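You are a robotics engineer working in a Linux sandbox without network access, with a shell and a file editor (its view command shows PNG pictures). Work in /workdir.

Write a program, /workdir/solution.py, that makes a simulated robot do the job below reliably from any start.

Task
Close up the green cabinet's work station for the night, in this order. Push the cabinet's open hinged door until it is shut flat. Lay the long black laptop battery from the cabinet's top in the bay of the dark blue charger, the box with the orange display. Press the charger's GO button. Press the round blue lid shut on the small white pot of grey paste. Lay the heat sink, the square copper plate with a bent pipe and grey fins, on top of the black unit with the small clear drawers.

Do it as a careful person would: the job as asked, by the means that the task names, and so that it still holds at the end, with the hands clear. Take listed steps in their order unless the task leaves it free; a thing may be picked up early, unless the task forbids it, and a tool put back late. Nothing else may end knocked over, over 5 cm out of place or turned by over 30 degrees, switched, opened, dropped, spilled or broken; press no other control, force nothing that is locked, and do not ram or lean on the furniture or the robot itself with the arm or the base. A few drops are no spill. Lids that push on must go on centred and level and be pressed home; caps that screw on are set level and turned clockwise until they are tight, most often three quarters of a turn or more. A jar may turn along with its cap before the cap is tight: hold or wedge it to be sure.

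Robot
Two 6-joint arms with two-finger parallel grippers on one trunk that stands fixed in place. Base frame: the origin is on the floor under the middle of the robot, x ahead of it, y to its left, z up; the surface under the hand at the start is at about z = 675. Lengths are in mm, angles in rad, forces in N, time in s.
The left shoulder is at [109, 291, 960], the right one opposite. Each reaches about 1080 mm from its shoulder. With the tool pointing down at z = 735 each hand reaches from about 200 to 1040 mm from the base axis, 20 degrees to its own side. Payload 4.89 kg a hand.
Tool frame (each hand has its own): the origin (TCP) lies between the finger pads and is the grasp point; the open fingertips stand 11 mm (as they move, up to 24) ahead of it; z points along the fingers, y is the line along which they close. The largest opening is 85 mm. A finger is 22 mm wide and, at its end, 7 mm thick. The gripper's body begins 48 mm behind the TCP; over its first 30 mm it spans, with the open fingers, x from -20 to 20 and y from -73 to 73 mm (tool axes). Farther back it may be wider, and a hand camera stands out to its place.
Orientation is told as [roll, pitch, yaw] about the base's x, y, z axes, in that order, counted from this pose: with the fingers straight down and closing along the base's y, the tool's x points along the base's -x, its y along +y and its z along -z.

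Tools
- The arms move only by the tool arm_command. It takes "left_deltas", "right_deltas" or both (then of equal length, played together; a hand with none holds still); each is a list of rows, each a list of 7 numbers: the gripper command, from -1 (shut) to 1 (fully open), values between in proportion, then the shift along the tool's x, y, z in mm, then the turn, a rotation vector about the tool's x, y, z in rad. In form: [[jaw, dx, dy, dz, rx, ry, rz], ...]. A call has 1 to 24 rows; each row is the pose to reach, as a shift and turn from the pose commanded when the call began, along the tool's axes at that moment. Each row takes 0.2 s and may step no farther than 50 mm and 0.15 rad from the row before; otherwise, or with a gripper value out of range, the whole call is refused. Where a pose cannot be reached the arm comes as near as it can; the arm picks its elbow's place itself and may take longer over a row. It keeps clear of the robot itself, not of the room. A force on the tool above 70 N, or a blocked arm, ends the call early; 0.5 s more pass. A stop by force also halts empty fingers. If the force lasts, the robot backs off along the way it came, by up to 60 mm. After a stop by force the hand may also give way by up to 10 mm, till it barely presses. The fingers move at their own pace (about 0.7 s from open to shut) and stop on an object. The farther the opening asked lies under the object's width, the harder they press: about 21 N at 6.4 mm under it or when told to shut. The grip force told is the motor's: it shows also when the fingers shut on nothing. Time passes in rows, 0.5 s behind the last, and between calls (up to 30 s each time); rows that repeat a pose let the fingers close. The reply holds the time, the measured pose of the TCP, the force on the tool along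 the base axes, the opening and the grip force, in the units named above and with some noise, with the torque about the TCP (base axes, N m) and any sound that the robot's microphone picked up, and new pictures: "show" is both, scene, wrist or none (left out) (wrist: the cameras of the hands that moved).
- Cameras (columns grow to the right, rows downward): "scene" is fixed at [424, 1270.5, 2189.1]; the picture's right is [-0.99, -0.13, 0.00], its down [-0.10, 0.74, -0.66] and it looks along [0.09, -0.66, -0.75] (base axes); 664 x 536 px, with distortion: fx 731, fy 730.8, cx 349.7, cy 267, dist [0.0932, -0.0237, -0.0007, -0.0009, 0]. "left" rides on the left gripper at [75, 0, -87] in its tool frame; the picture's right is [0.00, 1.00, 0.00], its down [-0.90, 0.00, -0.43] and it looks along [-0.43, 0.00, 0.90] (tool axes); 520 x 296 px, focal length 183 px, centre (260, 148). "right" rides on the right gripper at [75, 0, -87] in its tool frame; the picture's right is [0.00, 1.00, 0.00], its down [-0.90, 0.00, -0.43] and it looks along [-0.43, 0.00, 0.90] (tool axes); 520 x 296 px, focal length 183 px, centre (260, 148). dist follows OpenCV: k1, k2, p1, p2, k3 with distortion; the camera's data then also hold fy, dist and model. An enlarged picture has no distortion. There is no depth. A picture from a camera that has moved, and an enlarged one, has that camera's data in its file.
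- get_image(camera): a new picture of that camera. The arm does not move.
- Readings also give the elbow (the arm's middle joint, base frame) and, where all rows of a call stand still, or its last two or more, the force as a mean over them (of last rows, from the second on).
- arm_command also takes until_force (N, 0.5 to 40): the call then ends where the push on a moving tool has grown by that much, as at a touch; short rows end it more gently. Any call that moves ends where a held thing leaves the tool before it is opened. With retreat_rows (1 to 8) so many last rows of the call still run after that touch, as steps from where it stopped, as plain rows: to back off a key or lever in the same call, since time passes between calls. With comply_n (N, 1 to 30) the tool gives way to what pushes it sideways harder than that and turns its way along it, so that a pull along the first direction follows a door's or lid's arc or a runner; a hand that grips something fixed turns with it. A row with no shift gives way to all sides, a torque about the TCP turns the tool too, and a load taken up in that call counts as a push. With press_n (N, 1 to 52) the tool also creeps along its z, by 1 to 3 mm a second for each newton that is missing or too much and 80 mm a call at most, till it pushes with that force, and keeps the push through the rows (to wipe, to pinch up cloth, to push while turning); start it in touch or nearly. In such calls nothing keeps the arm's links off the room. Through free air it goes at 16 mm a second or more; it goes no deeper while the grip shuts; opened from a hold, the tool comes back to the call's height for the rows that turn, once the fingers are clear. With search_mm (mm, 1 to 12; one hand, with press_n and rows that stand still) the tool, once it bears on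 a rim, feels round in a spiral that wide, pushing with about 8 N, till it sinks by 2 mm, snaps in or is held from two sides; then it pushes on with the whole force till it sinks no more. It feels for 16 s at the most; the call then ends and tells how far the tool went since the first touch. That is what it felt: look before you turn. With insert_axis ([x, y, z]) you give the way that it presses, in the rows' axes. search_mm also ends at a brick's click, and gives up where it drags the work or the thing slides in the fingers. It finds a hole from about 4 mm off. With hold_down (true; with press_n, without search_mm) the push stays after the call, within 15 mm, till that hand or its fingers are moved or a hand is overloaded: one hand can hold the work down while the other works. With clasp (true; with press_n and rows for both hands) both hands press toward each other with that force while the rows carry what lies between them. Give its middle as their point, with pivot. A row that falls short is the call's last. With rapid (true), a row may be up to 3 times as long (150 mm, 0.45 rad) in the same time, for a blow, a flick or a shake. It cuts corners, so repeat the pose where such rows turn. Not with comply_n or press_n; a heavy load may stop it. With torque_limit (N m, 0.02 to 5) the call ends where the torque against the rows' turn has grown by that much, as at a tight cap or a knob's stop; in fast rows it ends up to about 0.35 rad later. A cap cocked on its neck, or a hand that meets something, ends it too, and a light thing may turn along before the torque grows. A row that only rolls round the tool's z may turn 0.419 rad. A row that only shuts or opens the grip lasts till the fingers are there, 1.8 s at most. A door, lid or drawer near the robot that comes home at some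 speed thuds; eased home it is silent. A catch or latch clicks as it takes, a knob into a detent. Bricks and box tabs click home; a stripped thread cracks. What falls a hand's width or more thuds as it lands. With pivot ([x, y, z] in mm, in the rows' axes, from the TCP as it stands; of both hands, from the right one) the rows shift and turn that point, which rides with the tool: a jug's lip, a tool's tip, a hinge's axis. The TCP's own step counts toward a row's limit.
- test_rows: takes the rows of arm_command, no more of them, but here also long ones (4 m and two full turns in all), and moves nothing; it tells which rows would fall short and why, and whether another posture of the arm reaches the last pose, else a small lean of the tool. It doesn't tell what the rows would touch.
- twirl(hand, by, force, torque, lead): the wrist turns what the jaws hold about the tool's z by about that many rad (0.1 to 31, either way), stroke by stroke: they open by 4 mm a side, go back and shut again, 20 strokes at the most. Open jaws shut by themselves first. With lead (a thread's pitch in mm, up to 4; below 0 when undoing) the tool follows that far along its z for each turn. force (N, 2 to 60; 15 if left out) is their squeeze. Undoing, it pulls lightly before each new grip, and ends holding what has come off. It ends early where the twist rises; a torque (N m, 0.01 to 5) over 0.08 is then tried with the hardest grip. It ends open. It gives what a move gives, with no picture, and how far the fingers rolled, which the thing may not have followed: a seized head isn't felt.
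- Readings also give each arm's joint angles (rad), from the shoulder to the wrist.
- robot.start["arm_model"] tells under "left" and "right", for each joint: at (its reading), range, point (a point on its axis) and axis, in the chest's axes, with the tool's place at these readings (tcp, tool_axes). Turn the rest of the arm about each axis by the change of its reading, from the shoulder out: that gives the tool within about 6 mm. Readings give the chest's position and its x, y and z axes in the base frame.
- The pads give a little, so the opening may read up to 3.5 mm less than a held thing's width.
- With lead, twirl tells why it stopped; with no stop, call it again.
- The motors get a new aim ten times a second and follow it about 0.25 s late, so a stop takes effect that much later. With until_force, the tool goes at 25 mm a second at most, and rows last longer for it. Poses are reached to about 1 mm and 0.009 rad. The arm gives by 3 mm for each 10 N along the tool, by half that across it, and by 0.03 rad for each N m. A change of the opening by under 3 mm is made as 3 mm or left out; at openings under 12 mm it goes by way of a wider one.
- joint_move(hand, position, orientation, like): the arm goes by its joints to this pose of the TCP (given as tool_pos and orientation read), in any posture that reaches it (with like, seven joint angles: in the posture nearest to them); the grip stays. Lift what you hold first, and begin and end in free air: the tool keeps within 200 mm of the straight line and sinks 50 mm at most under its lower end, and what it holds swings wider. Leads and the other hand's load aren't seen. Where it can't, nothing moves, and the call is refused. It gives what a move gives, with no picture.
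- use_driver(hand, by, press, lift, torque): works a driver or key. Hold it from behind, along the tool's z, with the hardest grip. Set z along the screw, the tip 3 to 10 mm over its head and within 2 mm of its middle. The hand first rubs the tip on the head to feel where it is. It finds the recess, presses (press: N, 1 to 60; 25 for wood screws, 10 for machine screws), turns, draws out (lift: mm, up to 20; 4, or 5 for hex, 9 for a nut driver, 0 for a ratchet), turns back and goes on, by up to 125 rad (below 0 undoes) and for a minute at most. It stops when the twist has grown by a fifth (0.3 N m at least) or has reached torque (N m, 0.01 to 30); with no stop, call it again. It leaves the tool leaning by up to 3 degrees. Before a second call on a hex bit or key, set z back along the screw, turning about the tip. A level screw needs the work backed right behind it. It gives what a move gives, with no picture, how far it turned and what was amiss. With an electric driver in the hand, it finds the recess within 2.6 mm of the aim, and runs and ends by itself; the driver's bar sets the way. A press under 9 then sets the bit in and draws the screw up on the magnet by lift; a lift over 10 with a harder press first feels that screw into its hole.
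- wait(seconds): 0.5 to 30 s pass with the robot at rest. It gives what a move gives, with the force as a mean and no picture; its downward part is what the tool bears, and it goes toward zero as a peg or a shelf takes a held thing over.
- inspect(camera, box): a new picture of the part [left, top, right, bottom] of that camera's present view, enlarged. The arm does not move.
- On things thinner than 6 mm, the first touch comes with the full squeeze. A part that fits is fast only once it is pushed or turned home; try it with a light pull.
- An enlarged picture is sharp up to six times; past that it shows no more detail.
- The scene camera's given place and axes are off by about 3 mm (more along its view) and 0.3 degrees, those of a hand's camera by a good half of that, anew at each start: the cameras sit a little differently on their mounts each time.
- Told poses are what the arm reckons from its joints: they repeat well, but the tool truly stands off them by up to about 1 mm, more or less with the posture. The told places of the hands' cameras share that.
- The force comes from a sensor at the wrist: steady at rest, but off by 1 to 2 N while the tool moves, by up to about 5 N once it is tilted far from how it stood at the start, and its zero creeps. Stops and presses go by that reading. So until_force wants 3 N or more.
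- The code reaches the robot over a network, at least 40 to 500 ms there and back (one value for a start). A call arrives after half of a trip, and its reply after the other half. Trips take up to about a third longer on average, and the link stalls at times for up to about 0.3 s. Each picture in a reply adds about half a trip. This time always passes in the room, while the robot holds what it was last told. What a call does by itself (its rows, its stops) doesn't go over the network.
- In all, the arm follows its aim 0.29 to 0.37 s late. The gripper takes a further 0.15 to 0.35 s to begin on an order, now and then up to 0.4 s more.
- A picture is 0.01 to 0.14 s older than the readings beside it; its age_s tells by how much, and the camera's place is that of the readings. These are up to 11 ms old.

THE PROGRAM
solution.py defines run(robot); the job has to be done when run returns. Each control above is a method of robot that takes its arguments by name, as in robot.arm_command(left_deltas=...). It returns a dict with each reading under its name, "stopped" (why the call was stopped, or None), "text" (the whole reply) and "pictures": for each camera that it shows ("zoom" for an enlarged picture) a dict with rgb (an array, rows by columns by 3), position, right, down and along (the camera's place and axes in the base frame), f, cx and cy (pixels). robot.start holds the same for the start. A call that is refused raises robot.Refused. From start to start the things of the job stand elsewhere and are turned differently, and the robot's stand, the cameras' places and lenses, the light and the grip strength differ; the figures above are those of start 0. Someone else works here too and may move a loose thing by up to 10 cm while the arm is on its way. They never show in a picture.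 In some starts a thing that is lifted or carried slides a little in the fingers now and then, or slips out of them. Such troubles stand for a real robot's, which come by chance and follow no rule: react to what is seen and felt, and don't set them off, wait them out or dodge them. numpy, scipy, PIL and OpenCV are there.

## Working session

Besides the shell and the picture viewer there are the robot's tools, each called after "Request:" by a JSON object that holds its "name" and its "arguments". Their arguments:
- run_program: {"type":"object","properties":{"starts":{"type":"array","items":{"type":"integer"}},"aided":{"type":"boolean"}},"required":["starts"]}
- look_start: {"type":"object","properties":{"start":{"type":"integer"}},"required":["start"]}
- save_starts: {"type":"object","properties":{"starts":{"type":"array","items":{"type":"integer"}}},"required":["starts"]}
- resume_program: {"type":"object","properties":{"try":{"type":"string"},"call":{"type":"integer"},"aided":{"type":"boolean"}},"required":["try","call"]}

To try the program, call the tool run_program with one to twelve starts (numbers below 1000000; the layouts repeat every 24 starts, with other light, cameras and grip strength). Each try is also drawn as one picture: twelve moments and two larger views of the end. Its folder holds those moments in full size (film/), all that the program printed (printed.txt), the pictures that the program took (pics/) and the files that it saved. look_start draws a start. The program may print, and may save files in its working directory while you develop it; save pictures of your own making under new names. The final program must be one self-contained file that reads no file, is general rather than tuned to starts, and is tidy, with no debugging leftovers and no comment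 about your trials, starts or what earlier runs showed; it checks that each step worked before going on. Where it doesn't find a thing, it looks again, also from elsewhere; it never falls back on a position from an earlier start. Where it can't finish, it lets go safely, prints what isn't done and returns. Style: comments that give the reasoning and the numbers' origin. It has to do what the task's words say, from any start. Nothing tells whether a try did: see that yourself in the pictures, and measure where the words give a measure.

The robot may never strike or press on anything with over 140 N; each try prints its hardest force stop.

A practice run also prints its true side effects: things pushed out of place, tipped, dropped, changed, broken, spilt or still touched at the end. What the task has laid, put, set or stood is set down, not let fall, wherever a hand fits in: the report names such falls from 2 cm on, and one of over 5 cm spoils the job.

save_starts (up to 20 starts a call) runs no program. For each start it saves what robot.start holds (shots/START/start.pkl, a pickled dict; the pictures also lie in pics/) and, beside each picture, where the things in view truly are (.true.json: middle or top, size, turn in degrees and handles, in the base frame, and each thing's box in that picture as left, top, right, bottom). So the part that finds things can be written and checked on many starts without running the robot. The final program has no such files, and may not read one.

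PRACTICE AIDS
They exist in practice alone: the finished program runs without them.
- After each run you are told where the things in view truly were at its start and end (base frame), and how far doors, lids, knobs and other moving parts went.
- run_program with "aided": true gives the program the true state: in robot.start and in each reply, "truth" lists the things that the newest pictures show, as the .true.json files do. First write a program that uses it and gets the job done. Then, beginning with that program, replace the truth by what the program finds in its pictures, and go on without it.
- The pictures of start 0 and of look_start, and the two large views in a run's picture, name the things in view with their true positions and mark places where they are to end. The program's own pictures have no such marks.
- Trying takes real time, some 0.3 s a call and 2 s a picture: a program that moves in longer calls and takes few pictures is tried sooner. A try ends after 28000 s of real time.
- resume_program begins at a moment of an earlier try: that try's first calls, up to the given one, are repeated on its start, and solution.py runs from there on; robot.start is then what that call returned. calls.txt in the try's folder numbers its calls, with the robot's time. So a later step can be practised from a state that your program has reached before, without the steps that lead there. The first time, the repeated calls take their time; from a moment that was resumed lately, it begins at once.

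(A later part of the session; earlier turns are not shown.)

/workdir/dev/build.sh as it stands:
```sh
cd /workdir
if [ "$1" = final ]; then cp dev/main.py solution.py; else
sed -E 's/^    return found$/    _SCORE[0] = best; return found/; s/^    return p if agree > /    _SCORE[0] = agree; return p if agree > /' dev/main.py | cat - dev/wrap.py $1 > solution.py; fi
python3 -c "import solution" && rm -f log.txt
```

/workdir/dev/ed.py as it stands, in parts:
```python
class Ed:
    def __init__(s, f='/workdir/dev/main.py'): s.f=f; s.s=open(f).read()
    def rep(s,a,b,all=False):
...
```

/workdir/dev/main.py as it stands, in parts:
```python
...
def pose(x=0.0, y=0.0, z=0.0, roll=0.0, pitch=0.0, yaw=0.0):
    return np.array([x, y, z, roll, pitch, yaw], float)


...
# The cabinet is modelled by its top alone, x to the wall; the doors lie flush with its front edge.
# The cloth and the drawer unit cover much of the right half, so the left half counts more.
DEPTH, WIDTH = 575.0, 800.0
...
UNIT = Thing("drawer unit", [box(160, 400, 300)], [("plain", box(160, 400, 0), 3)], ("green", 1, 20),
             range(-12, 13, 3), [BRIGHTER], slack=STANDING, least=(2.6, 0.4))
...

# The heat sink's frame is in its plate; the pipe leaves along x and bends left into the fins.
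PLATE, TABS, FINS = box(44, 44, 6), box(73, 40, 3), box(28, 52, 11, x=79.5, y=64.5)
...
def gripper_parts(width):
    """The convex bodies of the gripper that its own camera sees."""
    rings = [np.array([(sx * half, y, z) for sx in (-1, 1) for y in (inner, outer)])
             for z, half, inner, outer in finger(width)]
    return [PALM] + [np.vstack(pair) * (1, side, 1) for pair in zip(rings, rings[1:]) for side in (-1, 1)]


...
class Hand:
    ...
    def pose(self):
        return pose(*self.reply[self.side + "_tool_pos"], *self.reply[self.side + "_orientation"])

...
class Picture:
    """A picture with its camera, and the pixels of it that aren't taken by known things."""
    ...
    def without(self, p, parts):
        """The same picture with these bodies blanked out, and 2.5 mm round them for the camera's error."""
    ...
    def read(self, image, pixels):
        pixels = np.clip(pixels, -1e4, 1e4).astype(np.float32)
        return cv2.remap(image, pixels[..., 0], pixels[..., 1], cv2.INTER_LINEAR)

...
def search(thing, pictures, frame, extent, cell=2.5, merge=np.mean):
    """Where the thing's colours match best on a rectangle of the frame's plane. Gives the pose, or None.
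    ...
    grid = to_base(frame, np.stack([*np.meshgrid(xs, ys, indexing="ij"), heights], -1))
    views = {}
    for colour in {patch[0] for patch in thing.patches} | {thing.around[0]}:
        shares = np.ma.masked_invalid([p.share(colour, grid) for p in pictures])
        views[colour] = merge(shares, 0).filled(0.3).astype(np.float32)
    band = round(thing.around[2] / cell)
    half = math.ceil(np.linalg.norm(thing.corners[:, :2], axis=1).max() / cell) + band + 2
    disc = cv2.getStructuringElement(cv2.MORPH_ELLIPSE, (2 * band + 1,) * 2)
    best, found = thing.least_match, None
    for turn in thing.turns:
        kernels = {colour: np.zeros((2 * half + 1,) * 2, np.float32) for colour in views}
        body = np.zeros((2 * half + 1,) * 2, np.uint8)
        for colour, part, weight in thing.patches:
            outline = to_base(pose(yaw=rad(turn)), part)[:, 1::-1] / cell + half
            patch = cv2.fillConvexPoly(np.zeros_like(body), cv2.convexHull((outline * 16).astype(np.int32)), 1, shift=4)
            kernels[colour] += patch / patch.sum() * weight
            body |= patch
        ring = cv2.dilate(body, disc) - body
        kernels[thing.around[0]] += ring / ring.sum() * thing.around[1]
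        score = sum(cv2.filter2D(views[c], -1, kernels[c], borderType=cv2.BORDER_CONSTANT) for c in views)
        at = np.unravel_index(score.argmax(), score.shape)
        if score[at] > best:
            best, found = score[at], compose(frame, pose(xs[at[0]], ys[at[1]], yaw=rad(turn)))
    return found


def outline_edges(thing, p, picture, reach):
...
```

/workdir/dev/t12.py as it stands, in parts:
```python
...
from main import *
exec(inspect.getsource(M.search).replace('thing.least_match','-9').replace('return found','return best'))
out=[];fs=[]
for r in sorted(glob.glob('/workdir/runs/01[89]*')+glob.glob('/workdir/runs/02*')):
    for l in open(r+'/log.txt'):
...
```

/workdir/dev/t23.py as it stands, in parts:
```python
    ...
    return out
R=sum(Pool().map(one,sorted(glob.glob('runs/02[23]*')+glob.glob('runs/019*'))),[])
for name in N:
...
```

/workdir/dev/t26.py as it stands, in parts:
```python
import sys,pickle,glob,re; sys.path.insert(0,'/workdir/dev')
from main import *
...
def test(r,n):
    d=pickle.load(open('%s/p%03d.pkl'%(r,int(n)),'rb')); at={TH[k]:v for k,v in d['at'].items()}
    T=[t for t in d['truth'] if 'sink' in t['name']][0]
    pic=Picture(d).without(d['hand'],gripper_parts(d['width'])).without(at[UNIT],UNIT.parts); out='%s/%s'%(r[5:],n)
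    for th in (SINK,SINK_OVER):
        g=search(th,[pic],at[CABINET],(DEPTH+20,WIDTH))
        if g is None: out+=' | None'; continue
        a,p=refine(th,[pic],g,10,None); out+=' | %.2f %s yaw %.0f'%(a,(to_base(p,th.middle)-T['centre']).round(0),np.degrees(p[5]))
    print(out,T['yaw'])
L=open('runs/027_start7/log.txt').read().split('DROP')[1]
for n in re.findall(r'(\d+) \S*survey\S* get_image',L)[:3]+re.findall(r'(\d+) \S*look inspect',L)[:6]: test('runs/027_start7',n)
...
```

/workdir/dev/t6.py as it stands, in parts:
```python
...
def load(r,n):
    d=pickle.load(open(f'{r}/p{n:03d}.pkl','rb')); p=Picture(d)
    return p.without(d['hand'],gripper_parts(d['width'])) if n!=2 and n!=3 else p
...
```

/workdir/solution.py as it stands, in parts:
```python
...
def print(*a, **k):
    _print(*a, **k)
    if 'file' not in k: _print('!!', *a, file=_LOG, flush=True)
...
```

```bash
cd /workdir; cat > dev/t27.py <<'E'
import sys,pickle,glob,re; sys.path.insert(0,'/workdir/dev')
import types
src=open('/workdir/dev/main.py').read().replace('best, found = thing.least_match, None','best, found = -9, None').replace('\n    return found\n','\n    return best\n')
M=types.ModuleType('m'); exec(src,M.__dict__); np=M.np
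yes,no=[],[]
for r in sorted(glob.glob('runs/019*')+glob.glob('runs/02[1-8]*')):
    try: L=open(r+'/log.txt').read()
    except: continue
    for n in re.findall(r'(\d+) \S*sink_is_shelved\S* get_image',L):
        d=pickle.load(open('%s/p%03d.pkl'%(r,int(n)),'rb')); unit=d['at']['drawer unit']
        pic=M.Picture(d).without(d['hand'],M.gripper_parts(d['width']))
        s=[round(float(M.search(t,[pic],unit+M.pose(z=300),M.UNIT.corners[0,:2]*2)),2) for t in (M.SINK,M.SINK_OVER)]
        on=any('heat sink' in t['name'] and t['centre'][2]>970 for t in d['truth'])
        if r.endswith('027_start18'): continue
        (yes if on else no).append((max(s),s,r[5:]+'/'+n))
print(len(yes),sorted(yes)[:3]); print(len(no),sorted(no)[-3:])
E
python3 dev/t27.py; sh dev/build.sh final; awk 'length>120 {print NR": "$0}' solution.py; cp dev/main.py dev/main_v6.py; tail -5 solution.py
```

```text
47 [(0.62, [0.35, 0.62], '028_start7/33'), (0.63, [0.63, 0.58], '024_start92/243'), (0.63, [0.63, 0.59], '019_start55/114')]
66 [(0.31, [0.29, 0.31], '027_start1/28'), (0.31, [0.29, 0.31], '027_start1/64'), (0.31, [0.29, 0.31], '027_start1/82')]
                station.recover()
        else:
            print("Not done:", ", ".join(name for name, _ in steps[k:]))
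            return
    print("All done.")
```

Request:
{"name": "run_program", "arguments": {"starts": [100,101,102,103,104,105,106,107,108,109,110,111]}}

```text
start 100: the program ran to its end; ended at 225 s after 120 calls; force stops 0; side effects: none; picture: runs/029_start100/film.png
truly, at the start (base frame, mm): green cabinet left door middle [436.0, 243.0, 341.0], turned to 15.0 degrees (shut 0.0, open 100.0); high-capacity spare battery middle [797.0, 33.0, 684.0], turned -114.0 degrees; battery charger bay top [654.0, 50.0, 693.0], turned -90.0 degrees; charge button middle [606.0, -30.0, 707.0], slid to -0.0 (shut 0.0, open 2.0); thermal paste pot middle [719.0, 228.0, 685.0], turned -47.0 degrees; copper heat sink middle [962.0, 266.0, 680.0], turned -59.0 degrees; small parts cabinet top top [920.0, -140.0, 975.0], turned -90.0 degrees
truly, at the end (base frame, mm): green cabinet left door middle [485.0, 238.0, 341.0], turned to -0.0 degrees (shut 0.0, open 100.0); high-capacity spare battery middle [653.0, 54.0, 703.0], turned -89.0 degrees; battery charger bay top [655.0, 54.0, 693.0], turned -90.0 degrees; charge button middle [606.0, -27.0, 707.0], slid to -0.0 (shut 0.0, open 2.0); thermal paste pot middle [721.0, 227.0, 685.0], turned -47.0 degrees; copper heat sink middle [923.0, -23.0, 980.0], turned -75.0 degrees; paste pot lid middle [721.0, 227.0, 693.0], turned -90.0 degrees; top left small parts cabinet drawer middle [915.0, 5.0, 923.0], slid to 0.0 (shut 0.0, open 125.0); plastic paste spreader middle [583.0, 264.0, 678.0], turned -10.0 degrees; second left small parts cabinet drawer middle [915.0, 5.0, 850.0], slid to 0.0 (shut 0.0, open 125.0); battery charger middle [638.0, 54.0, 690.0], turned -90.0 degrees; top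 second small parts cabinet drawer middle [915.0, -92.0, 923.0], slid to 0.0 (shut 0.0, open 125.0); battery charger plug middle [1044.0, 150.0, 860.0], turned -90.0 degrees; third left small parts cabinet drawer middle [915.0, 5.0, 777.0], slid to 0.0 (shut 0.0, open 125.0)
truly, parts that move: green cabinet left door turns from 0 (shut) to 100 (open) degrees: 15 at the start, -0 to 15 on the way, -0 at the end; charge button slides from 0 (shut) to 2 (open) mm: -0 at the start, -0 to 1.4 on the way, -0 at the end; top left small parts cabinet drawer slides from 0 (shut) to 125 (open) mm: 0 at the start, 0 to 0 on the way, 0 at the end; second left small parts cabinet drawer slides from 0 (shut) to 125 (open) mm: 0 at the start, 0 to 0 on the way, 0 at the end; green cabinet right door turns from 0 (shut) to 100 (open) degrees: 0 at the start, 0 to 0 on the way, 0 at the end; top second small parts cabinet drawer slides from 0 (shut) to 125 (open) mm: 0 at the start, 0 to 0 on the way, 0 at the end; third left small parts cabinet drawer slides from 0 (shut) to 125 (open) mm: 0 at the start, 0 to 0 on the way, 0 at the end; second second small parts cabinet drawer slides from 0 (shut) to 125 (open) mm: 0 at the start, 0 to 0 on the way, 0 at the end
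All done.

start 101: the program ran to its end; ended at 222 s after 121 calls; force stops 0; side effects: none; picture: runs/029_start101/film.png
truly, at the start (base frame, mm): green cabinet left door middle [436.0, 293.0, 341.0], turned to 15.0 degrees (shut 0.0, open 100.0); high-capacity spare battery middle [797.0, 83.0, 684.0], turned -114.0 degrees; battery charger bay top [654.0, 100.0, 693.0], turned -90.0 degrees; charge button middle [606.0, 20.0, 707.0], slid to -0.0 (shut 0.0, open 2.0); thermal paste pot middle [682.0, 265.0, 685.0], turned 17.0 degrees; copper heat sink middle [859.0, 327.0, 680.0], turned -74.0 degrees; small parts cabinet top top [920.0, -90.0, 975.0], turned -90.0 degrees; top third small parts cabinet drawer middle [915.0, -138.0, 923.0], slid to 0.0 (shut 0.0, open 125.0)
truly, at the end (base frame, mm): green cabinet left door middle [485.0, 288.0, 341.0], turned to -0.0 degrees (shut 0.0, open 100.0); high-capacity spare battery middle [653.0, 102.0, 703.0], turned -89.0 degrees; battery charger bay top [654.0, 103.0, 693.0], turned -90.0 degrees; charge button middle [606.0, 22.0, 707.0], slid to -0.0 (shut 0.0, open 2.0); thermal paste pot middle [682.0, 266.0, 685.0], turned 17.0 degrees; copper heat sink middle [928.0, 0.0, 980.0], turned -135.0 degrees; paste pot lid middle [682.0, 266.0, 693.0], turned -30.0 degrees; top left small parts cabinet drawer middle [915.0, 56.0, 923.0], slid to 0.0 (shut 0.0, open 125.0); plastic paste spreader middle [582.0, 315.0, 678.0], turned -10.0 degrees; second left small parts cabinet drawer middle [915.0, 56.0, 850.0], slid to 0.0 (shut 0.0, open 125.0); battery charger middle [637.0, 102.0, 690.0], turned -90.0 degrees; wireless card middle [881.0, 56.0, 761.0], turned -90.0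 degrees; top second small parts cabinet drawer middle [915.0, -41.0, 923.0], slid to 0.0 (shut 0.0, open 125.0); battery charger plug middle [1044.0, 200.0, 860.0], turned -90.0 degrees; third left small parts cabinet drawer middle [915.0, 56.0, 777.0], slid to 0.0 (shut 0.0, open 125.0); battery charger cord middle [909.0, 196.0, 703.0]
truly, parts that move: green cabinet left door turns from 0 (shut) to 100 (open) degrees: 15 at the start, -0 to 15 on the way, -0 at the end; charge button slides from 0 (shut) to 2 (open) mm: -0 at the start, -0 to 1.5 on the way, -0 at the end; top third small parts cabinet drawer slides from 0 (shut) to 125 (open) mm: 0 at the start, 0 to 0 on the way, 0 at the end; top left small parts cabinet drawer slides from 0 (shut) to 125 (open) mm: 0 at the start, 0 to 0 on the way, 0 at the end; second left small parts cabinet drawer slides from 0 (shut) to 125 (open) mm: 0 at the start, 0 to 0 on the way, 0 at the end; top second small parts cabinet drawer slides from 0 (shut) to 125 (open) mm: 0 at the start, 0 to 0 on the way, 0 at the end; green cabinet right door turns from 0 (shut) to 100 (open) degrees: 0 at the start, 0 to 0 on the way, 0 at the end; third left small parts cabinet drawer slides from 0 (shut) to 125 (open) mm: 0 at the start, 0 to 0 on the way, 0 at the end
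All done.

start 102: the program ran to its end; ended at 217 s after 121 calls; force stops 0; side effects: none; picture: runs/029_start102/film.png
truly, at the start (base frame, mm): green cabinet left door middle [436.0, 343.0, 341.0], turned to 15.0 degrees (shut 0.0, open 100.0); high-capacity spare battery middle [786.0, 120.0, 687.0], turned 71.0 degrees; battery charger bay top [655.0, 150.0, 693.0], turned -90.0 degrees; charge button middle [606.0, 70.0, 707.0], slid to -0.0 (shut 0.0, open 2.0); thermal paste pot middle [700.0, 350.0, 685.0], turned -90.0 degrees; copper heat sink middle [967.0, 365.0, 680.0], turned -106.0 degrees; small parts cabinet top top [920.0, -40.0, 975.0], turned -90.0 degrees
truly, at the end (base frame, mm): green cabinet left door middle [485.0, 338.0, 341.0], turned to -0.0 degrees (shut 0.0, open 100.0); high-capacity spare battery middle [657.0, 149.0, 703.0], turned -90.0 degrees; battery charger bay top [655.0, 147.0, 693.0], turned -90.0 degrees; charge button middle [606.0, 67.0, 707.0], slid to -0.0 (shut 0.0, open 2.0); thermal paste pot middle [702.0, 350.0, 685.0], turned -90.0 degrees; copper heat sink middle [926.0, 9.0, 980.0], turned -135.0 degrees; small parts cabinet top top [920.0, -40.0, 975.0], turned -90.0 degrees; paste pot lid middle [702.0, 350.0, 693.0], turned -90.0 degrees; top left small parts cabinet drawer middle [915.0, 106.0, 923.0], slid to 0.0 (shut 0.0, open 125.0); plastic paste spreader middle [582.0, 365.0, 678.0], turned -10.0 degrees; second left small parts cabinet drawer middle [915.0, 106.0, 850.0], slid to 0.0 (shut 0.0, open 125.0); battery charger middle [638.0, 147.0, 690.0], turned -90.0 degrees; wireless card middle [880.0, 106.0, 761.0], turned -90.0 degrees; top second small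 parts cabinet drawer middle [915.0, 9.0, 923.0], slid to 0.0 (shut 0.0, open 125.0); battery charger plug middle [1044.0, 250.0, 860.0], turned -90.0 degrees; third left small parts cabinet drawer middle [915.0, 106.0, 777.0], slid to 0.0 (shut 0.0, open 125.0)
truly, parts that move: green cabinet left door turns from 0 (shut) to 100 (open) degrees: 15 at the start, -0 to 15 on the way, -0 at the end; charge button slides from 0 (shut) to 2 (open) mm: -0 at the start, -0 to 1.4 on the way, -0 at the end; top left small parts cabinet drawer slides from 0 (shut) to 125 (open) mm: 0 at the start, 0 to 0 on the way, 0 at the end; second left small parts cabinet drawer slides from 0 (shut) to 125 (open) mm: 0 at the start, 0 to 0 on the way, 0 at the end; top second small parts cabinet drawer slides from 0 (shut) to 125 (open) mm: 0 at the start, 0 to 0 on the way, 0 at the end; green cabinet right door turns from 0 (shut) to 100 (open) degrees: 0 at the start, 0 to 0 on the way, 0 at the end; third left small parts cabinet drawer slides from 0 (shut) to 125 (open) mm: 0 at the start, 0 to 0 on the way, 0 at the end; second second small parts cabinet drawer slides from 0 (shut) to 125 (open) mm: 0 at the start, 0 to 0 on the way, 0 at the end
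All done.

start 103: the program ran to its end; ended at 192 s after 116 calls; force stops 0; side effects: none; picture: runs/029_start103/film.png
truly, at the start (base frame, mm): green cabinet left door middle [436.0, 343.0, 341.0], turned to 15.0 degrees (shut 0.0, open 100.0); high-capacity spare battery middle [828.0, 189.0, 684.0], turned -174.0 degrees; battery charger bay top [655.0, 150.0, 693.0], turned -90.0 degrees; charge button middle [606.0, 70.0, 707.0], slid to -0.0 (shut 0.0, open 2.0); thermal paste pot middle [536.0, 290.0, 685.0], turned -101.0 degrees; copper heat sink middle [836.0, 341.0, 680.0], turned -90.0 degrees; small parts cabinet top top [920.0, -40.0, 975.0], turned -90.0 degrees
truly, at the end (base frame, mm): green cabinet left door middle [485.0, 338.0, 341.0], turned to -0.0 degrees (shut 0.0, open 100.0); high-capacity spare battery middle [656.0, 148.0, 703.0], turned -90.0 degrees; battery charger bay top [654.0, 146.0, 693.0], turned -90.0 degrees; charge button middle [605.0, 67.0, 707.0], slid to -0.0 (shut 0.0, open 2.0); thermal paste pot middle [537.0, 290.0, 685.0], turned -101.0 degrees; copper heat sink middle [922.0, 53.0, 980.0], turned -149.0 degrees; top left small parts cabinet drawer middle [915.0, 105.0, 923.0], slid to 0.0 (shut 0.0, open 125.0); paste pot lid middle [537.0, 290.0, 693.0], turned -60.0 degrees; plastic paste spreader middle [583.0, 364.0, 678.0], turned -10.0 degrees; second left small parts cabinet drawer middle [915.0, 105.0, 850.0], slid to 0.0 (shut 0.0, open 125.0); battery charger middle [637.0, 146.0, 690.0], turned -90.0 degrees; wireless card middle [881.0, 105.0, 761.0], turned -90.0 degrees; top second small parts cabinet drawer middle [915.0, 8.0, 923.0], slid to 0.0 (shut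 0.0, open 125.0); battery charger plug middle [1044.0, 250.0, 860.0], turned -90.0 degrees
truly, parts that move: green cabinet left door turns from 0 (shut) to 100 (open) degrees: 15 at the start, -0 to 15 on the way, -0 at the end; charge button slides from 0 (shut) to 2 (open) mm: -0 at the start, -0 to 1.5 on the way, -0 at the end; top left small parts cabinet drawer slides from 0 (shut) to 125 (open) mm: 0 at the start, 0 to 0 on the way, 0 at the end; second left small parts cabinet drawer slides from 0 (shut) to 125 (open) mm: 0 at the start, 0 to 0 on the way, 0 at the end; top second small parts cabinet drawer slides from 0 (shut) to 125 (open) mm: 0 at the start, 0 to 0 on the way, 0 at the end; green cabinet right door turns from 0 (shut) to 100 (open) degrees: 0 at the start, 0 to 0 on the way, 0 at the end; third left small parts cabinet drawer slides from 0 (shut) to 125 (open) mm: 0 at the start, 0 to 0 on the way, 0 at the end; second second small parts cabinet drawer slides from 0 (shut) to 125 (open) mm: 0 at the start, 0 to 0 on the way, 0 at the end
All done.

start 104: the program ran to its end; ended at 205 s after 124 calls; force stops 0; side effects: none; picture: runs/029_start104/film.png
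truly, at the start (base frame, mm): green cabinet left door middle [436.0, 243.0, 341.0], turned to 15.0 degrees (shut 0.0, open 100.0); high-capacity spare battery middle [803.0, 39.0, 688.0], turned -85.0 degrees; battery charger bay top [655.0, 50.0, 693.0], turned -90.0 degrees; charge button middle [606.0, -30.0, 707.0], slid to -0.0 (shut 0.0, open 2.0); thermal paste pot middle [751.0, 219.0, 685.0], turned -177.0 degrees; copper heat sink middle [954.0, 263.0, 680.0], turned -15.0 degrees; small parts cabinet top top [920.0, -140.0, 975.0], turned -90.0 degrees
truly, at the end (base frame, mm): green cabinet left door middle [485.0, 238.0, 341.0], turned to -0.0 degrees (shut 0.0, open 100.0); high-capacity spare battery middle [653.0, 51.0, 703.0], turned -90.0 degrees; battery charger bay top [655.0, 50.0, 693.0], turned -90.0 degrees; charge button middle [606.0, -30.0, 707.0], slid to -0.0 (shut 0.0, open 2.0); thermal paste pot middle [753.0, 219.0, 685.0], turned -177.0 degrees; copper heat sink middle [917.0, -60.0, 980.0], turned -73.0 degrees; top left small parts cabinet drawer middle [915.0, 6.0, 923.0], slid to 0.0 (shut 0.0, open 125.0); paste pot lid middle [753.0, 219.0, 693.0], turned -90.0 degrees; plastic paste spreader middle [582.0, 265.0, 678.0], turned -10.0 degrees; second left small parts cabinet drawer middle [915.0, 6.0, 850.0], slid to 0.0 (shut 0.0, open 125.0); battery charger middle [638.0, 50.0, 690.0], turned -90.0 degrees; top second small parts cabinet drawer middle [915.0, -91.0, 923.0], slid to 0.0 (shut 0.0, open 125.0); wireless card middle [881.0, 6.0, 761.0], turned -90.0 degrees; battery charger plug middle [1044.0, 150.0, 860.0], turned -90.0 degrees; third left small parts cabinet drawer middle [915.0, 6.0, 777.0], slid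 to 0.0 (shut 0.0, open 125.0)
truly, parts that move: green cabinet left door turns from 0 (shut) to 100 (open) degrees: 15 at the start, -0 to 15 on the way, -0 at the end; charge button slides from 0 (shut) to 2 (open) mm: -0 at the start, -0 to 1.5 on the way, -0 at the end; top left small parts cabinet drawer slides from 0 (shut) to 125 (open) mm: 0 at the start, 0 to 0 on the way, 0 at the end; second left small parts cabinet drawer slides from 0 (shut) to 125 (open) mm: 0 at the start, 0 to 0 on the way, 0 at the end; top second small parts cabinet drawer slides from 0 (shut) to 125 (open) mm: 0 at the start, 0 to 0 on the way, 0 at the end; green cabinet right door turns from 0 (shut) to 100 (open) degrees: 0 at the start, 0 to 0 on the way, 0 at the end; third left small parts cabinet drawer slides from 0 (shut) to 125 (open) mm: 0 at the start, 0 to 0 on the way, 0 at the end; second second small parts cabinet drawer slides from 0 (shut) to 125 (open) mm: 0 at the start, 0 to 0 on the way, 0 at the end
All done.

start 105: the program ran to its end; ended at 200 s after 120 calls; force stops 0; side effects: none; picture: runs/029_start105/film.png
truly, at the start (base frame, mm): green cabinet left door middle [436.0, 243.0, 341.0], turned to 15.0 degrees (shut 0.0, open 100.0); high-capacity spare battery middle [797.0, 33.0, 684.0], turned -114.0 degrees; battery charger bay top [654.0, 50.0, 693.0], turned -90.0 degrees; charge button middle [606.0, -30.0, 707.0], slid to -0.0 (shut 0.0, open 2.0); thermal paste pot middle [700.0, 250.0, 685.0], turned -90.0 degrees; copper heat sink middle [958.0, 253.0, 680.0], turned 169.0 degrees; small parts cabinet top top [920.0, -140.0, 975.0], turned -90.0 degrees
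truly, at the end (base frame, mm): green cabinet left door middle [485.0, 238.0, 341.0], turned to -0.0 degrees (shut 0.0, open 100.0); high-capacity spare battery middle [653.0, 56.0, 703.0], turned -90.0 degrees; battery charger bay top [654.0, 57.0, 693.0], turned -90.0 degrees; charge button middle [606.0, -23.0, 708.0], slid to -0.0 (shut 0.0, open 2.0); thermal paste pot middle [702.0, 249.0, 685.0], turned -90.0 degrees; copper heat sink middle [926.0, -89.0, 980.0], turned -135.0 degrees; small parts cabinet top top [920.0, -140.0, 975.0], turned -90.0 degrees; paste pot lid middle [702.0, 249.0, 693.0], turned -90.0 degrees; top left small parts cabinet drawer middle [915.0, 5.0, 923.0], slid to 0.0 (shut 0.0, open 125.0); plastic paste spreader middle [583.0, 264.0, 678.0], turned -10.0 degrees; battery charger middle [637.0, 57.0, 690.0], turned -90.0 degrees; second left small parts cabinet drawer middle [915.0, 5.0, 850.0], slid to 0.0 (shut 0.0, open 125.0); top second small parts cabinet drawer middle [915.0, -92.0, 923.0], slid to 0.0 (shut 0.0, open 125.0); battery charger plug middle [1044.0, 150.0, 860.0], turned -90.0 degrees; third left small parts cabinet drawer middle [915.0, 5.0, 777.0], slid to 0.0 (shut 0.0, open 125.0)
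truly, parts that move: green cabinet left door turns from 0 (shut) to 100 (open) degrees: 15 at the start, -0 to 15 on the way, -0 at the end; charge button slides from 0 (shut) to 2 (open) mm: -0 at the start, -0 to 1.5 on the way, -0 at the end; top left small parts cabinet drawer slides from 0 (shut) to 125 (open) mm: 0 at the start, 0 to 0 on the way, 0 at the end; second left small parts cabinet drawer slides from 0 (shut) to 125 (open) mm: 0 at the start, 0 to 0 on the way, 0 at the end; green cabinet right door turns from 0 (shut) to 100 (open) degrees: 0 at the start, 0 to 0 on the way, 0 at the end; top second small parts cabinet drawer slides from 0 (shut) to 125 (open) mm: 0 at the start, 0 to 0 on the way, 0 at the end; third left small parts cabinet drawer slides from 0 (shut) to 125 (open) mm: 0 at the start, 0 to 0 on the way, 0 at the end; second second small parts cabinet drawer slides from 0 (shut) to 125 (open) mm: 0 at the start, 0 to 0 on the way, 0 at the end
All done.

start 106: the program ran to its end; ended at 203 s after 131 calls; force stops 0; side effects: none; picture: runs/029_start106/film.png
truly, at the start (base frame, mm): green cabinet left door middle [436.0, 243.0, 341.0], turned to 15.0 degrees (shut 0.0, open 100.0); high-capacity spare battery middle [880.0, 98.0, 684.0], turned 6.0 degrees; battery charger bay top [655.0, 50.0, 693.0], turned -90.0 degrees; charge button middle [606.0, -30.0, 707.0], slid to -0.0 (shut 0.0, open 2.0); thermal paste pot middle [520.0, 186.0, 685.0], turned 60.0 degrees; copper heat sink middle [968.0, 261.0, 680.0], turned -68.0 degrees; small parts cabinet top top [920.0, -140.0, 975.0], turned -90.0 degrees
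truly, at the end (base frame, mm): green cabinet left door middle [485.0, 238.0, 341.0], turned to -0.0 degrees (shut 0.0, open 100.0); high-capacity spare battery middle [653.0, 52.0, 703.0], turned -90.0 degrees; battery charger bay top [655.0, 51.0, 693.0], turned -90.0 degrees; charge button middle [606.0, -29.0, 707.0], slid to -0.0 (shut 0.0, open 2.0); thermal paste pot middle [522.0, 186.0, 685.0], turned 60.0 degrees; copper heat sink middle [926.0, -27.0, 980.0], turned -76.0 degrees; small parts cabinet top top [920.0, -140.0, 975.0], turned -90.0 degrees; top left small parts cabinet drawer middle [915.0, 5.0, 923.0], slid to 0.0 (shut 0.0, open 125.0); paste pot lid middle [522.0, 186.0, 693.0], turned -60.0 degrees; plastic paste spreader middle [583.0, 264.0, 678.0], turned -10.0 degrees; second left small parts cabinet drawer middle [915.0, 5.0, 850.0], slid to 0.0 (shut 0.0, open 125.0); battery charger middle [638.0, 51.0, 690.0], turned -90.0 degrees; top second small parts cabinet drawer middle [915.0, -92.0, 923.0], slid to 0.0 (shut 0.0, open 125.0); battery charger plug middle [1044.0, 150.0, 860.0], turned -90.0 degrees; third left small parts cabinet drawer middle [915.0, 5.0, 777.0], slid to 0.0 (shut 0.0, open 125.0)
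truly, parts that move: green cabinet left door turns from 0 (shut) to 100 (open) degrees: 15 at the start, -0 to 15 on the way, -0 at the end; charge button slides from 0 (shut) to 2 (open) mm: -0 at the start, -0 to 1.4 on the way, -0 at the end; top left small parts cabinet drawer slides from 0 (shut) to 125 (open) mm: 0 at the start, 0 to 0 on the way, 0 at the end; second left small parts cabinet drawer slides from 0 (shut) to 125 (open) mm: 0 at the start, 0 to 0 on the way, 0 at the end; top second small parts cabinet drawer slides from 0 (shut) to 125 (open) mm: 0 at the start, 0 to 0 on the way, 0 at the end; green cabinet right door turns from 0 (shut) to 100 (open) degrees: 0 at the start, 0 to 0 on the way, 0 at the end; third left small parts cabinet drawer slides from 0 (shut) to 125 (open) mm: 0 at the start, 0 to 0 on the way, 0 at the end; second second small parts cabinet drawer slides from 0 (shut) to 125 (open) mm: 0 at the start, 0 to 0 on the way, 0 at the end
All done.

start 107: the program ran to its end; ended at 258 s after 148 calls; force stops 0; side effects: none; picture: runs/029_start107/film.png
truly, at the start (base frame, mm): green cabinet left door middle [436.0, 343.0, 341.0], turned to 15.0 degrees (shut 0.0, open 100.0); high-capacity spare battery middle [779.0, 116.0, 687.0], turned -96.0 degrees; battery charger bay top [655.0, 150.0, 693.0], turned -90.0 degrees; charge button middle [606.0, 70.0, 707.0], slid to -0.0 (shut 0.0, open 2.0); thermal paste pot middle [685.0, 318.0, 685.0], turned -53.0 degrees; copper heat sink middle [912.0, 371.0, 680.0], turned -100.0 degrees; small parts cabinet top top [920.0, -40.0, 975.0], turned -90.0 degrees
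truly, at the end (base frame, mm): green cabinet left door middle [485.0, 338.0, 341.0], turned to -0.0 degrees (shut 0.0, open 100.0); high-capacity spare battery middle [651.0, 150.0, 703.0], turned -90.0 degrees; battery charger bay top [652.0, 151.0, 693.0], turned -90.0 degrees; charge button middle [603.0, 71.0, 707.0], slid to -0.0 (shut 0.0, open 2.0); thermal paste pot middle [686.0, 317.0, 685.0], turned -53.0 degrees; copper heat sink middle [928.0, 11.0, 980.0], turned -135.0 degrees; small parts cabinet top top [920.0, -40.0, 975.0], turned -90.0 degrees; paste pot lid middle [686.0, 317.0, 693.0], turned -60.0 degrees; top left small parts cabinet drawer middle [915.0, 105.0, 923.0], slid to 0.0 (shut 0.0, open 125.0); plastic paste spreader middle [583.0, 364.0, 678.0], turned -10.0 degrees; second left small parts cabinet drawer middle [915.0, 105.0, 850.0], slid to 0.0 (shut 0.0, open 125.0); battery charger middle [635.0, 151.0, 690.0], turned -90.0 degrees; top second small parts cabinet drawer middle [915.0, 8.0, 923.0], slid to 0.0 (shut 0.0, open 125.0); wireless card middle [881.0, 105.0, 761.0], turned -90.0 degrees; battery charger plug middle [1044.0, 250.0, 860.0], turned -90.0 degrees
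truly, parts that move: green cabinet left door turns from 0 (shut) to 100 (open) degrees: 15 at the start, -0 to 15 on the way, -0 at the end; charge button slides from 0 (shut) to 2 (open) mm: -0 at the start, -0 to 1.5 on the way, -0 at the end; top left small parts cabinet drawer slides from 0 (shut) to 125 (open) mm: 0 at the start, 0 to 0 on the way, 0 at the end; second left small parts cabinet drawer slides from 0 (shut) to 125 (open) mm: 0 at the start, 0 to 0 on the way, 0 at the end; top second small parts cabinet drawer slides from 0 (shut) to 125 (open) mm: 0 at the start, 0 to 0 on the way, 0 at the end; green cabinet right door turns from 0 (shut) to 100 (open) degrees: 0 at the start, 0 to 0 on the way, 0 at the end; third left small parts cabinet drawer slides from 0 (shut) to 125 (open) mm: 0 at the start, 0 to 0 on the way, 0 at the end; second second small parts cabinet drawer slides from 0 (shut) to 125 (open) mm: 0 at the start, 0 to 0 on the way, 0 at the end
lay the heat sink on the unit: the heat sink slipped out of the fingers
lay the heat sink on the unit: the heat sink slipped out of the fingers
All done.

start 108: the program ran to its end; ended at 235 s after 136 calls; force stops 0; side effects: none; picture: runs/029_start108/film.png
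truly, at the start (base frame, mm): green cabinet left door middle [436.0, 293.0, 341.0], turned to 15.0 degrees (shut 0.0, open 100.0); high-capacity spare battery middle [944.0, 142.0, 684.0], turned -5.0 degrees; battery charger bay top [655.0, 100.0, 693.0], turned -90.0 degrees; charge button middle [606.0, 20.0, 707.0], slid to -0.0 (shut 0.0, open 2.0); thermal paste pot middle [700.0, 300.0, 685.0], turned -90.0 degrees; copper heat sink middle [842.0, 308.0, 680.0], turned 8.0 degrees; small parts cabinet top top [920.0, -90.0, 975.0], turned -90.0 degrees
truly, at the end (base frame, mm): green cabinet left door middle [485.0, 288.0, 341.0], turned to -0.0 degrees (shut 0.0, open 100.0); high-capacity spare battery middle [654.0, 101.0, 703.0], turned -90.0 degrees; battery charger bay top [656.0, 103.0, 693.0], turned -90.0 degrees; charge button middle [607.0, 22.0, 707.0], slid to -0.0 (shut 0.0, open 2.0); thermal paste pot middle [700.0, 300.0, 685.0], turned -90.0 degrees; copper heat sink middle [918.0, -36.0, 980.0], turned 45.0 degrees; small parts cabinet top top [920.0, -90.0, 975.0], turned -90.0 degrees; paste pot lid middle [700.0, 300.0, 693.0], turned -90.0 degrees; top left small parts cabinet drawer middle [915.0, 56.0, 923.0], slid to 0.0 (shut 0.0, open 125.0); plastic paste spreader middle [582.0, 315.0, 678.0], turned -10.0 degrees; battery charger middle [639.0, 103.0, 690.0], turned -90.0 degrees; second left small parts cabinet drawer middle [915.0, 56.0, 850.0], slid to 0.0 (shut 0.0, open 125.0); top second small parts cabinet drawer middle [915.0, -41.0, 923.0], slid to 0.0 (shut 0.0, open 125.0); battery charger plug middle [1044.0, 200.0, 860.0], turned -90.0 degrees
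truly, parts that move: green cabinet left door turns from 0 (shut) to 100 (open) degrees: 15 at the start, -0 to 15 on the way, -0 at the end; charge button slides from 0 (shut) to 2 (open) mm: -0 at the start, -0 to 1.5 on the way, -0 at the end; top left small parts cabinet drawer slides from 0 (shut) to 125 (open) mm: 0 at the start, 0 to 0 on the way, 0 at the end; second left small parts cabinet drawer slides from 0 (shut) to 125 (open) mm: 0 at the start, 0 to 0 on the way, 0 at the end; top second small parts cabinet drawer slides from 0 (shut) to 125 (open) mm: 0 at the start, 0 to 0 on the way, 0 at the end; green cabinet right door turns from 0 (shut) to 100 (open) degrees: 0 at the start, 0 to 0 on the way, 0 at the end; third left small parts cabinet drawer slides from 0 (shut) to 125 (open) mm: 0 at the start, 0 to 0 on the way, 0 at the end; second second small parts cabinet drawer slides from 0 (shut) to 125 (open) mm: 0 at the start, 0 to 0 on the way, 0 at the end
All done.

start 109: the program ran to its end; ended at 198 s after 120 calls; force stops 0; side effects: none; picture: runs/029_start109/film.png
truly, at the start (base frame, mm): green cabinet left door middle [436.0, 343.0, 341.0], turned to 15.0 degrees (shut 0.0, open 100.0); high-capacity spare battery middle [797.0, 133.0, 684.0], turned -114.0 degrees; battery charger bay top [654.0, 150.0, 693.0], turned -90.0 degrees; charge button middle [606.0, 70.0, 707.0], slid to -0.0 (shut 0.0, open 2.0); thermal paste pot middle [705.0, 314.0, 685.0], turned 102.0 degrees; copper heat sink middle [830.0, 352.0, 680.0], turned -155.0 degrees; small parts cabinet top top [920.0, -40.0, 975.0], turned -90.0 degrees
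truly, at the end (base frame, mm): green cabinet left door middle [485.0, 338.0, 341.0], turned to -0.0 degrees (shut 0.0, open 100.0); high-capacity spare battery middle [652.0, 151.0, 703.0], turned -90.0 degrees; battery charger bay top [654.0, 151.0, 693.0], turned -90.0 degrees; charge button middle [606.0, 71.0, 707.0], slid to -0.0 (shut 0.0, open 2.0); thermal paste pot middle [706.0, 314.0, 685.0], turned 102.0 degrees; copper heat sink middle [926.0, 11.0, 980.0], turned -135.0 degrees; small parts cabinet top top [920.0, -40.0, 975.0], turned -90.0 degrees; paste pot lid middle [706.0, 314.0, 693.0], turned -60.0 degrees; top left small parts cabinet drawer middle [915.0, 105.0, 923.0], slid to 0.0 (shut 0.0, open 125.0); plastic paste spreader middle [583.0, 364.0, 678.0], turned -10.0 degrees; second left small parts cabinet drawer middle [915.0, 105.0, 850.0], slid to 0.0 (shut 0.0, open 125.0); battery charger middle [637.0, 151.0, 690.0], turned -90.0 degrees; wireless card middle [881.0, 105.0, 761.0], turned -90.0 degrees; top second small parts cabinet drawer middle [915.0, 8.0, 923.0], slid to 0.0 (shut 0.0, open 125.0); battery charger plug middle [1044.0, 250.0, 860.0], turned -90.0 degrees; third left small parts cabinet drawer middle [915.0, 105.0, 777.0], slid to 0.0 (shut 0.0, open 125.0)
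truly, parts that move: green cabinet left door turns from 0 (shut) to 100 (open) degrees: 15 at the start, -0 to 15 on the way, -0 at the end; charge button slides from 0 (shut) to 2 (open) mm: -0 at the start, -0 to 1.5 on the way, -0 at the end; top left small parts cabinet drawer slides from 0 (shut) to 125 (open) mm: 0 at the start, 0 to 0 on the way, 0 at the end; second left small parts cabinet drawer slides from 0 (shut) to 125 (open) mm: 0 at the start, 0 to 0 on the way, 0 at the end; top second small parts cabinet drawer slides from 0 (shut) to 125 (open) mm: 0 at the start, 0 to 0 on the way, 0 at the end; green cabinet right door turns from 0 (shut) to 100 (open) degrees: 0 at the start, 0 to 0 on the way, 0 at the end; third left small parts cabinet drawer slides from 0 (shut) to 125 (open) mm: 0 at the start, 0 to 0 on the way, 0 at the end; second second small parts cabinet drawer slides from 0 (shut) to 125 (open) mm: 0 at the start, 0 to 0 on the way, 0 at the end
All done.

start 110: the program ran to its end; ended at 220 s after 132 calls; force stops 0; side effects: none; picture: runs/029_start110/film.png
truly, at the start (base frame, mm): green cabinet left door middle [436.0, 343.0, 341.0], turned to 15.0 degrees (shut 0.0, open 100.0); high-capacity spare battery middle [782.0, 99.0, 687.0], turned -84.0 degrees; battery charger bay top [655.0, 150.0, 693.0], turned -90.0 degrees; charge button middle [606.0, 70.0, 707.0], slid to -0.0 (shut 0.0, open 2.0); thermal paste pot middle [683.0, 324.0, 685.0], turned 19.0 degrees; copper heat sink middle [841.0, 365.0, 680.0], turned -171.0 degrees; small parts cabinet top top [920.0, -40.0, 975.0], turned -90.0 degrees
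truly, at the end (base frame, mm): green cabinet left door middle [485.0, 338.0, 341.0], turned to -0.0 degrees (shut 0.0, open 100.0); high-capacity spare battery middle [654.0, 152.0, 703.0], turned -90.0 degrees; battery charger bay top [655.0, 154.0, 693.0], turned -90.0 degrees; charge button middle [606.0, 73.0, 707.0], slid to -0.0 (shut 0.0, open 2.0); thermal paste pot middle [684.0, 325.0, 685.0], turned 18.0 degrees; copper heat sink middle [930.0, 15.0, 980.0], turned -134.0 degrees; paste pot lid middle [684.0, 325.0, 693.0], turned -90.0 degrees; top left small parts cabinet drawer middle [915.0, 105.0, 923.0], slid to 0.0 (shut 0.0, open 125.0); plastic paste spreader middle [583.0, 364.0, 678.0], turned -10.0 degrees; battery charger middle [638.0, 153.0, 690.0], turned -90.0 degrees; second left small parts cabinet drawer middle [915.0, 105.0, 850.0], slid to 0.0 (shut 0.0, open 125.0); wireless card middle [881.0, 105.0, 761.0], turned -90.0 degrees; top second small parts cabinet drawer middle [915.0, 8.0, 923.0], slid to 0.0 (shut 0.0, open 125.0); battery charger plug middle [1044.0, 250.0, 860.0], turned -90.0 degrees
truly, parts that move: green cabinet left door turns from 0 (shut) to 100 (open) degrees: 15 at the start, -0 to 15 on the way, -0 at the end; charge button slides from 0 (shut) to 2 (open) mm: -0 at the start, -0 to 1.5 on the way, -0 at the end; top left small parts cabinet drawer slides from 0 (shut) to 125 (open) mm: 0 at the start, 0 to 0 on the way, 0 at the end; second left small parts cabinet drawer slides from 0 (shut) to 125 (open) mm: 0 at the start, 0 to 0 on the way, 0 at the end; green cabinet right door turns from 0 (shut) to 100 (open) degrees: 0 at the start, 0 to 0 on the way, 0 at the end; top second small parts cabinet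 drawer slides from 0 (shut) to 125 (open) mm: 0 at the start, 0 to 0 on the way, 0 at the end; third left small parts cabinet drawer slides from 0 (shut) to 125 (open) mm: 0 at the start, 0 to 0 on the way, 0 at the end; second second small parts cabinet drawer slides from 0 (shut) to 125 (open) mm: 0 at the start, 0 to 0 on the way, 0 at the end
lay the heat sink on the unit: the fingers didn't close on the heat sink
All done.

start 111: the program ran to its end; ended at 248 s after 144 calls; force stops 0; side effects: none; picture: runs/029_start111/film.png
truly, at the start (base frame, mm): green cabinet left door middle [436.0, 343.0, 341.0], turned to 15.0 degrees (shut 0.0, open 100.0); high-capacity spare battery middle [763.0, 96.0, 687.0], turned 90.0 degrees; battery charger bay top [655.0, 150.0, 693.0], turned -90.0 degrees; charge button middle [606.0, 70.0, 707.0], slid to -0.0 (shut 0.0, open 2.0); thermal paste pot middle [805.0, 348.0, 685.0], turned 111.0 degrees; copper heat sink middle [971.0, 364.0, 680.0], turned -56.0 degrees; small parts cabinet top top [920.0, -40.0, 975.0], turned -90.0 degrees
truly, at the end (base frame, mm): green cabinet left door middle [485.0, 338.0, 341.0], turned to -0.0 degrees (shut 0.0, open 100.0); high-capacity spare battery middle [654.0, 148.0, 703.0], turned -90.0 degrees; battery charger bay top [656.0, 150.0, 693.0], turned -90.0 degrees; charge button middle [607.0, 70.0, 707.0], slid to -0.0 (shut 0.0, open 2.0); thermal paste pot middle [808.0, 346.0, 685.0], turned 112.0 degrees; copper heat sink middle [928.0, 68.0, 980.0], turned -90.0 degrees; top left small parts cabinet drawer middle [915.0, 105.0, 923.0], slid to 0.0 (shut 0.0, open 125.0); plastic paste spreader middle [583.0, 364.0, 678.0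], turned -10.0 degrees; paste pot lid middle [808.0, 346.0, 693.0], turned -90.0 degrees; second left small parts cabinet drawer middle [915.0, 105.0, 850.0], slid to 0.0 (shut 0.0, open 125.0); battery charger middle [639.0, 150.0, 690.0], turned -90.0 degrees; top second small parts cabinet drawer middle [915.0, 8.0, 923.0], slid to 0.0 (shut 0.0, open 125.0); battery charger plug middle [1044.0, 250.0, 860.0], turned -90.0 degrees; third left small parts cabinet drawer middle [915.0, 105.0, 777.0], slid to 0.0 (shut 0.0, open 125.0)
truly, parts that move: green cabinet left door turns from 0 (shut) to 100 (open) degrees: 15 at the start, -0 to 15 on the way, -0 at the end; charge button slides from 0 (shut) to 2 (open) mm: -0 at the start, -0 to 1.5 on the way, -0 at the end; top left small parts cabinet drawer slides from 0 (shut) to 125 (open) mm: 0 at the start, 0 to 0 on the way, 0 at the end; second left small parts cabinet drawer slides from 0 (shut) to 125 (open) mm: 0 at the start, 0 to 0 on the way, 0 at the end; top second small parts cabinet drawer slides from 0 (shut) to 125 (open) mm: 0 at the start, 0 to 0 on the way, 0 at the end; green cabinet right door turns from 0 (shut) to 100 (open) degrees: 0 at the start, 0 to 0 on the way, 0 at the end; third left small parts cabinet drawer slides from 0 (shut) to 125 (open) mm: 0 at the start, 0 to 0 on the way, 0 at the end; second second small parts cabinet drawer slides from 0 (shut) to 125 (open) mm: 0 at the start, 0 to 0 on the way, 0 at the end
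All done.
```

```bash
cd /workdir; cmp solution.py dev/main_v6.py && echo same; grep -cE "pickle|truth|open\(" solution.py; ls runs/029_start110 runs/029_start110/film; ls runs/029_start110/pics | grep png | tr '\n' ' '
```

```text
same
0
runs/029_start110:
calls.txt
film
film.png
pics
printed.txt
solution.py

runs/029_start110/film:
00_0s.png
01_12s.png
02_30s.png
03_51s.png
04_67s.png
05_84s.png
06_96s.png
07_112s.png
08_134s.png
09_159s.png
10_191s.png
11_220s.png
000_left.png 000_right.png 000_scene.png 001_scene.png 002_left.png 003_right.png 005_left.png 007_left.png 008_zoom.png 011_left.png 020_left.png 022_left.png 025_zoom.png 027_zoom.png 030_zoom.png 043_zoom.png 045_zoom.png 053_left.png 055_zoom.png 072_zoom.png 091_left.png 093_zoom.png 096_left.png 098_zoom.png 100_zoom.png 107_left.png 109_zoom.png 124_left.png 127_zoom.png 129_zoom.png 139_left.png 141_left.png 143_zoom.png 146_zoom.png 160_left.png 162_left.png 
```

View /workdir/runs/029_start107/film.png

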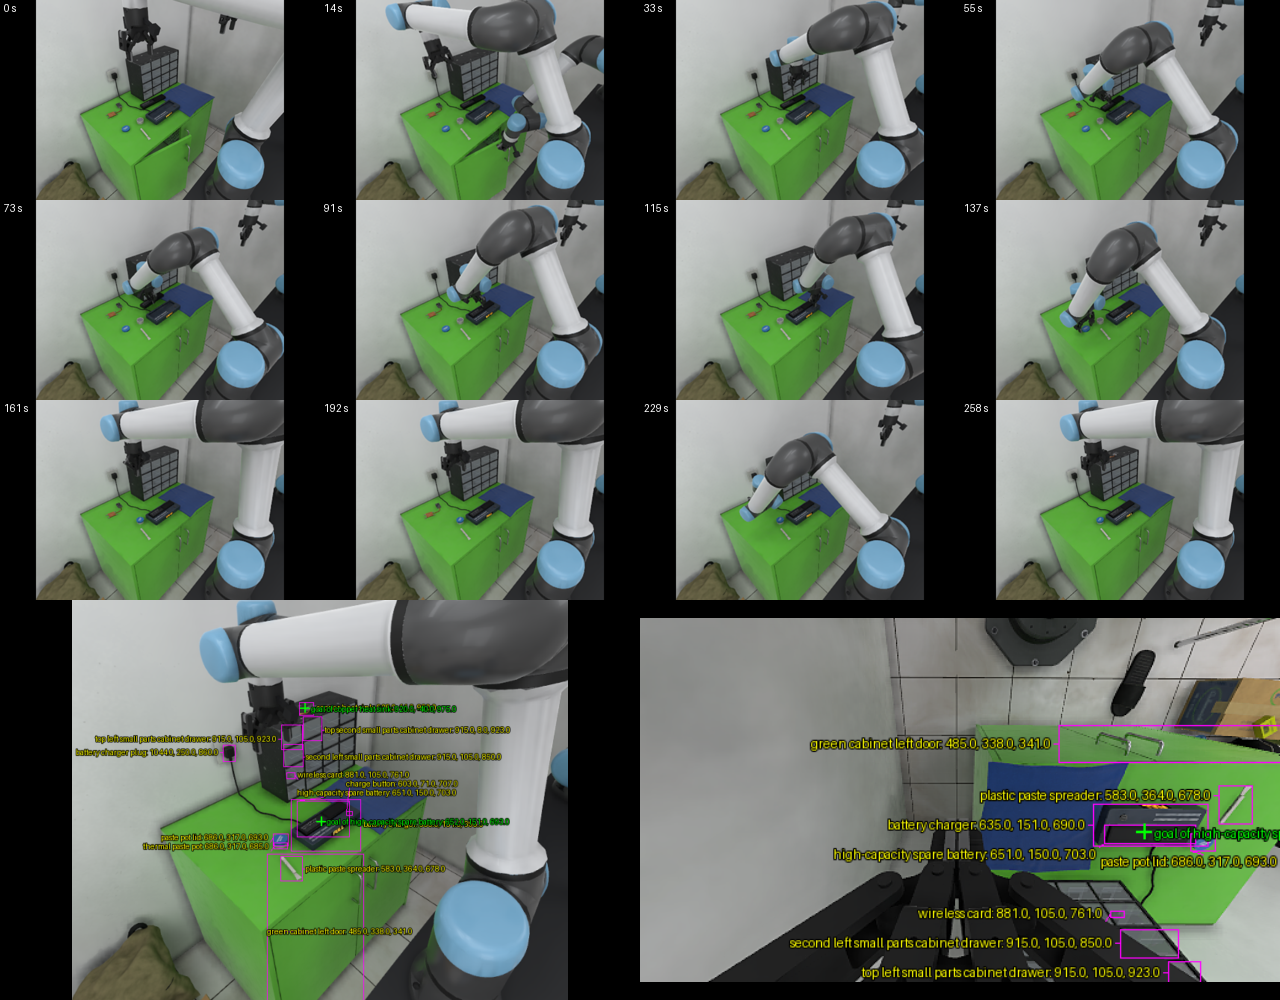

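```bash
cd /workdir; python3 - <<'E'
import glob,cv2,numpy as np
T=[]
for s in range(100,112):
    f=sorted(glob.glob(f'runs/029_start{s}/pics/*_left.png'))
    a=cv2.imread(f[-2])[30:170,170:390]; b=cv2.imread(f[-1])[30:170,110:330]
    t=np.hstack([a,b]); cv2.putText(t,str(s),(3,14),0,.5,(0,255,255),1); T.append(t)
G=np.vstack([np.hstack(T[k:k+3]) for k in range(0,12,3)])
r='runs/029_start110/pics/'
row=np.hstack([cv2.resize(cv2.imread(r+n),(440,250)) for n in ('124_left.png','129_zoom.png','141_left.png')])
cv2.imwrite('dev/m.png',np.vstack([G,row]))
E
```

```text
(no output)
```

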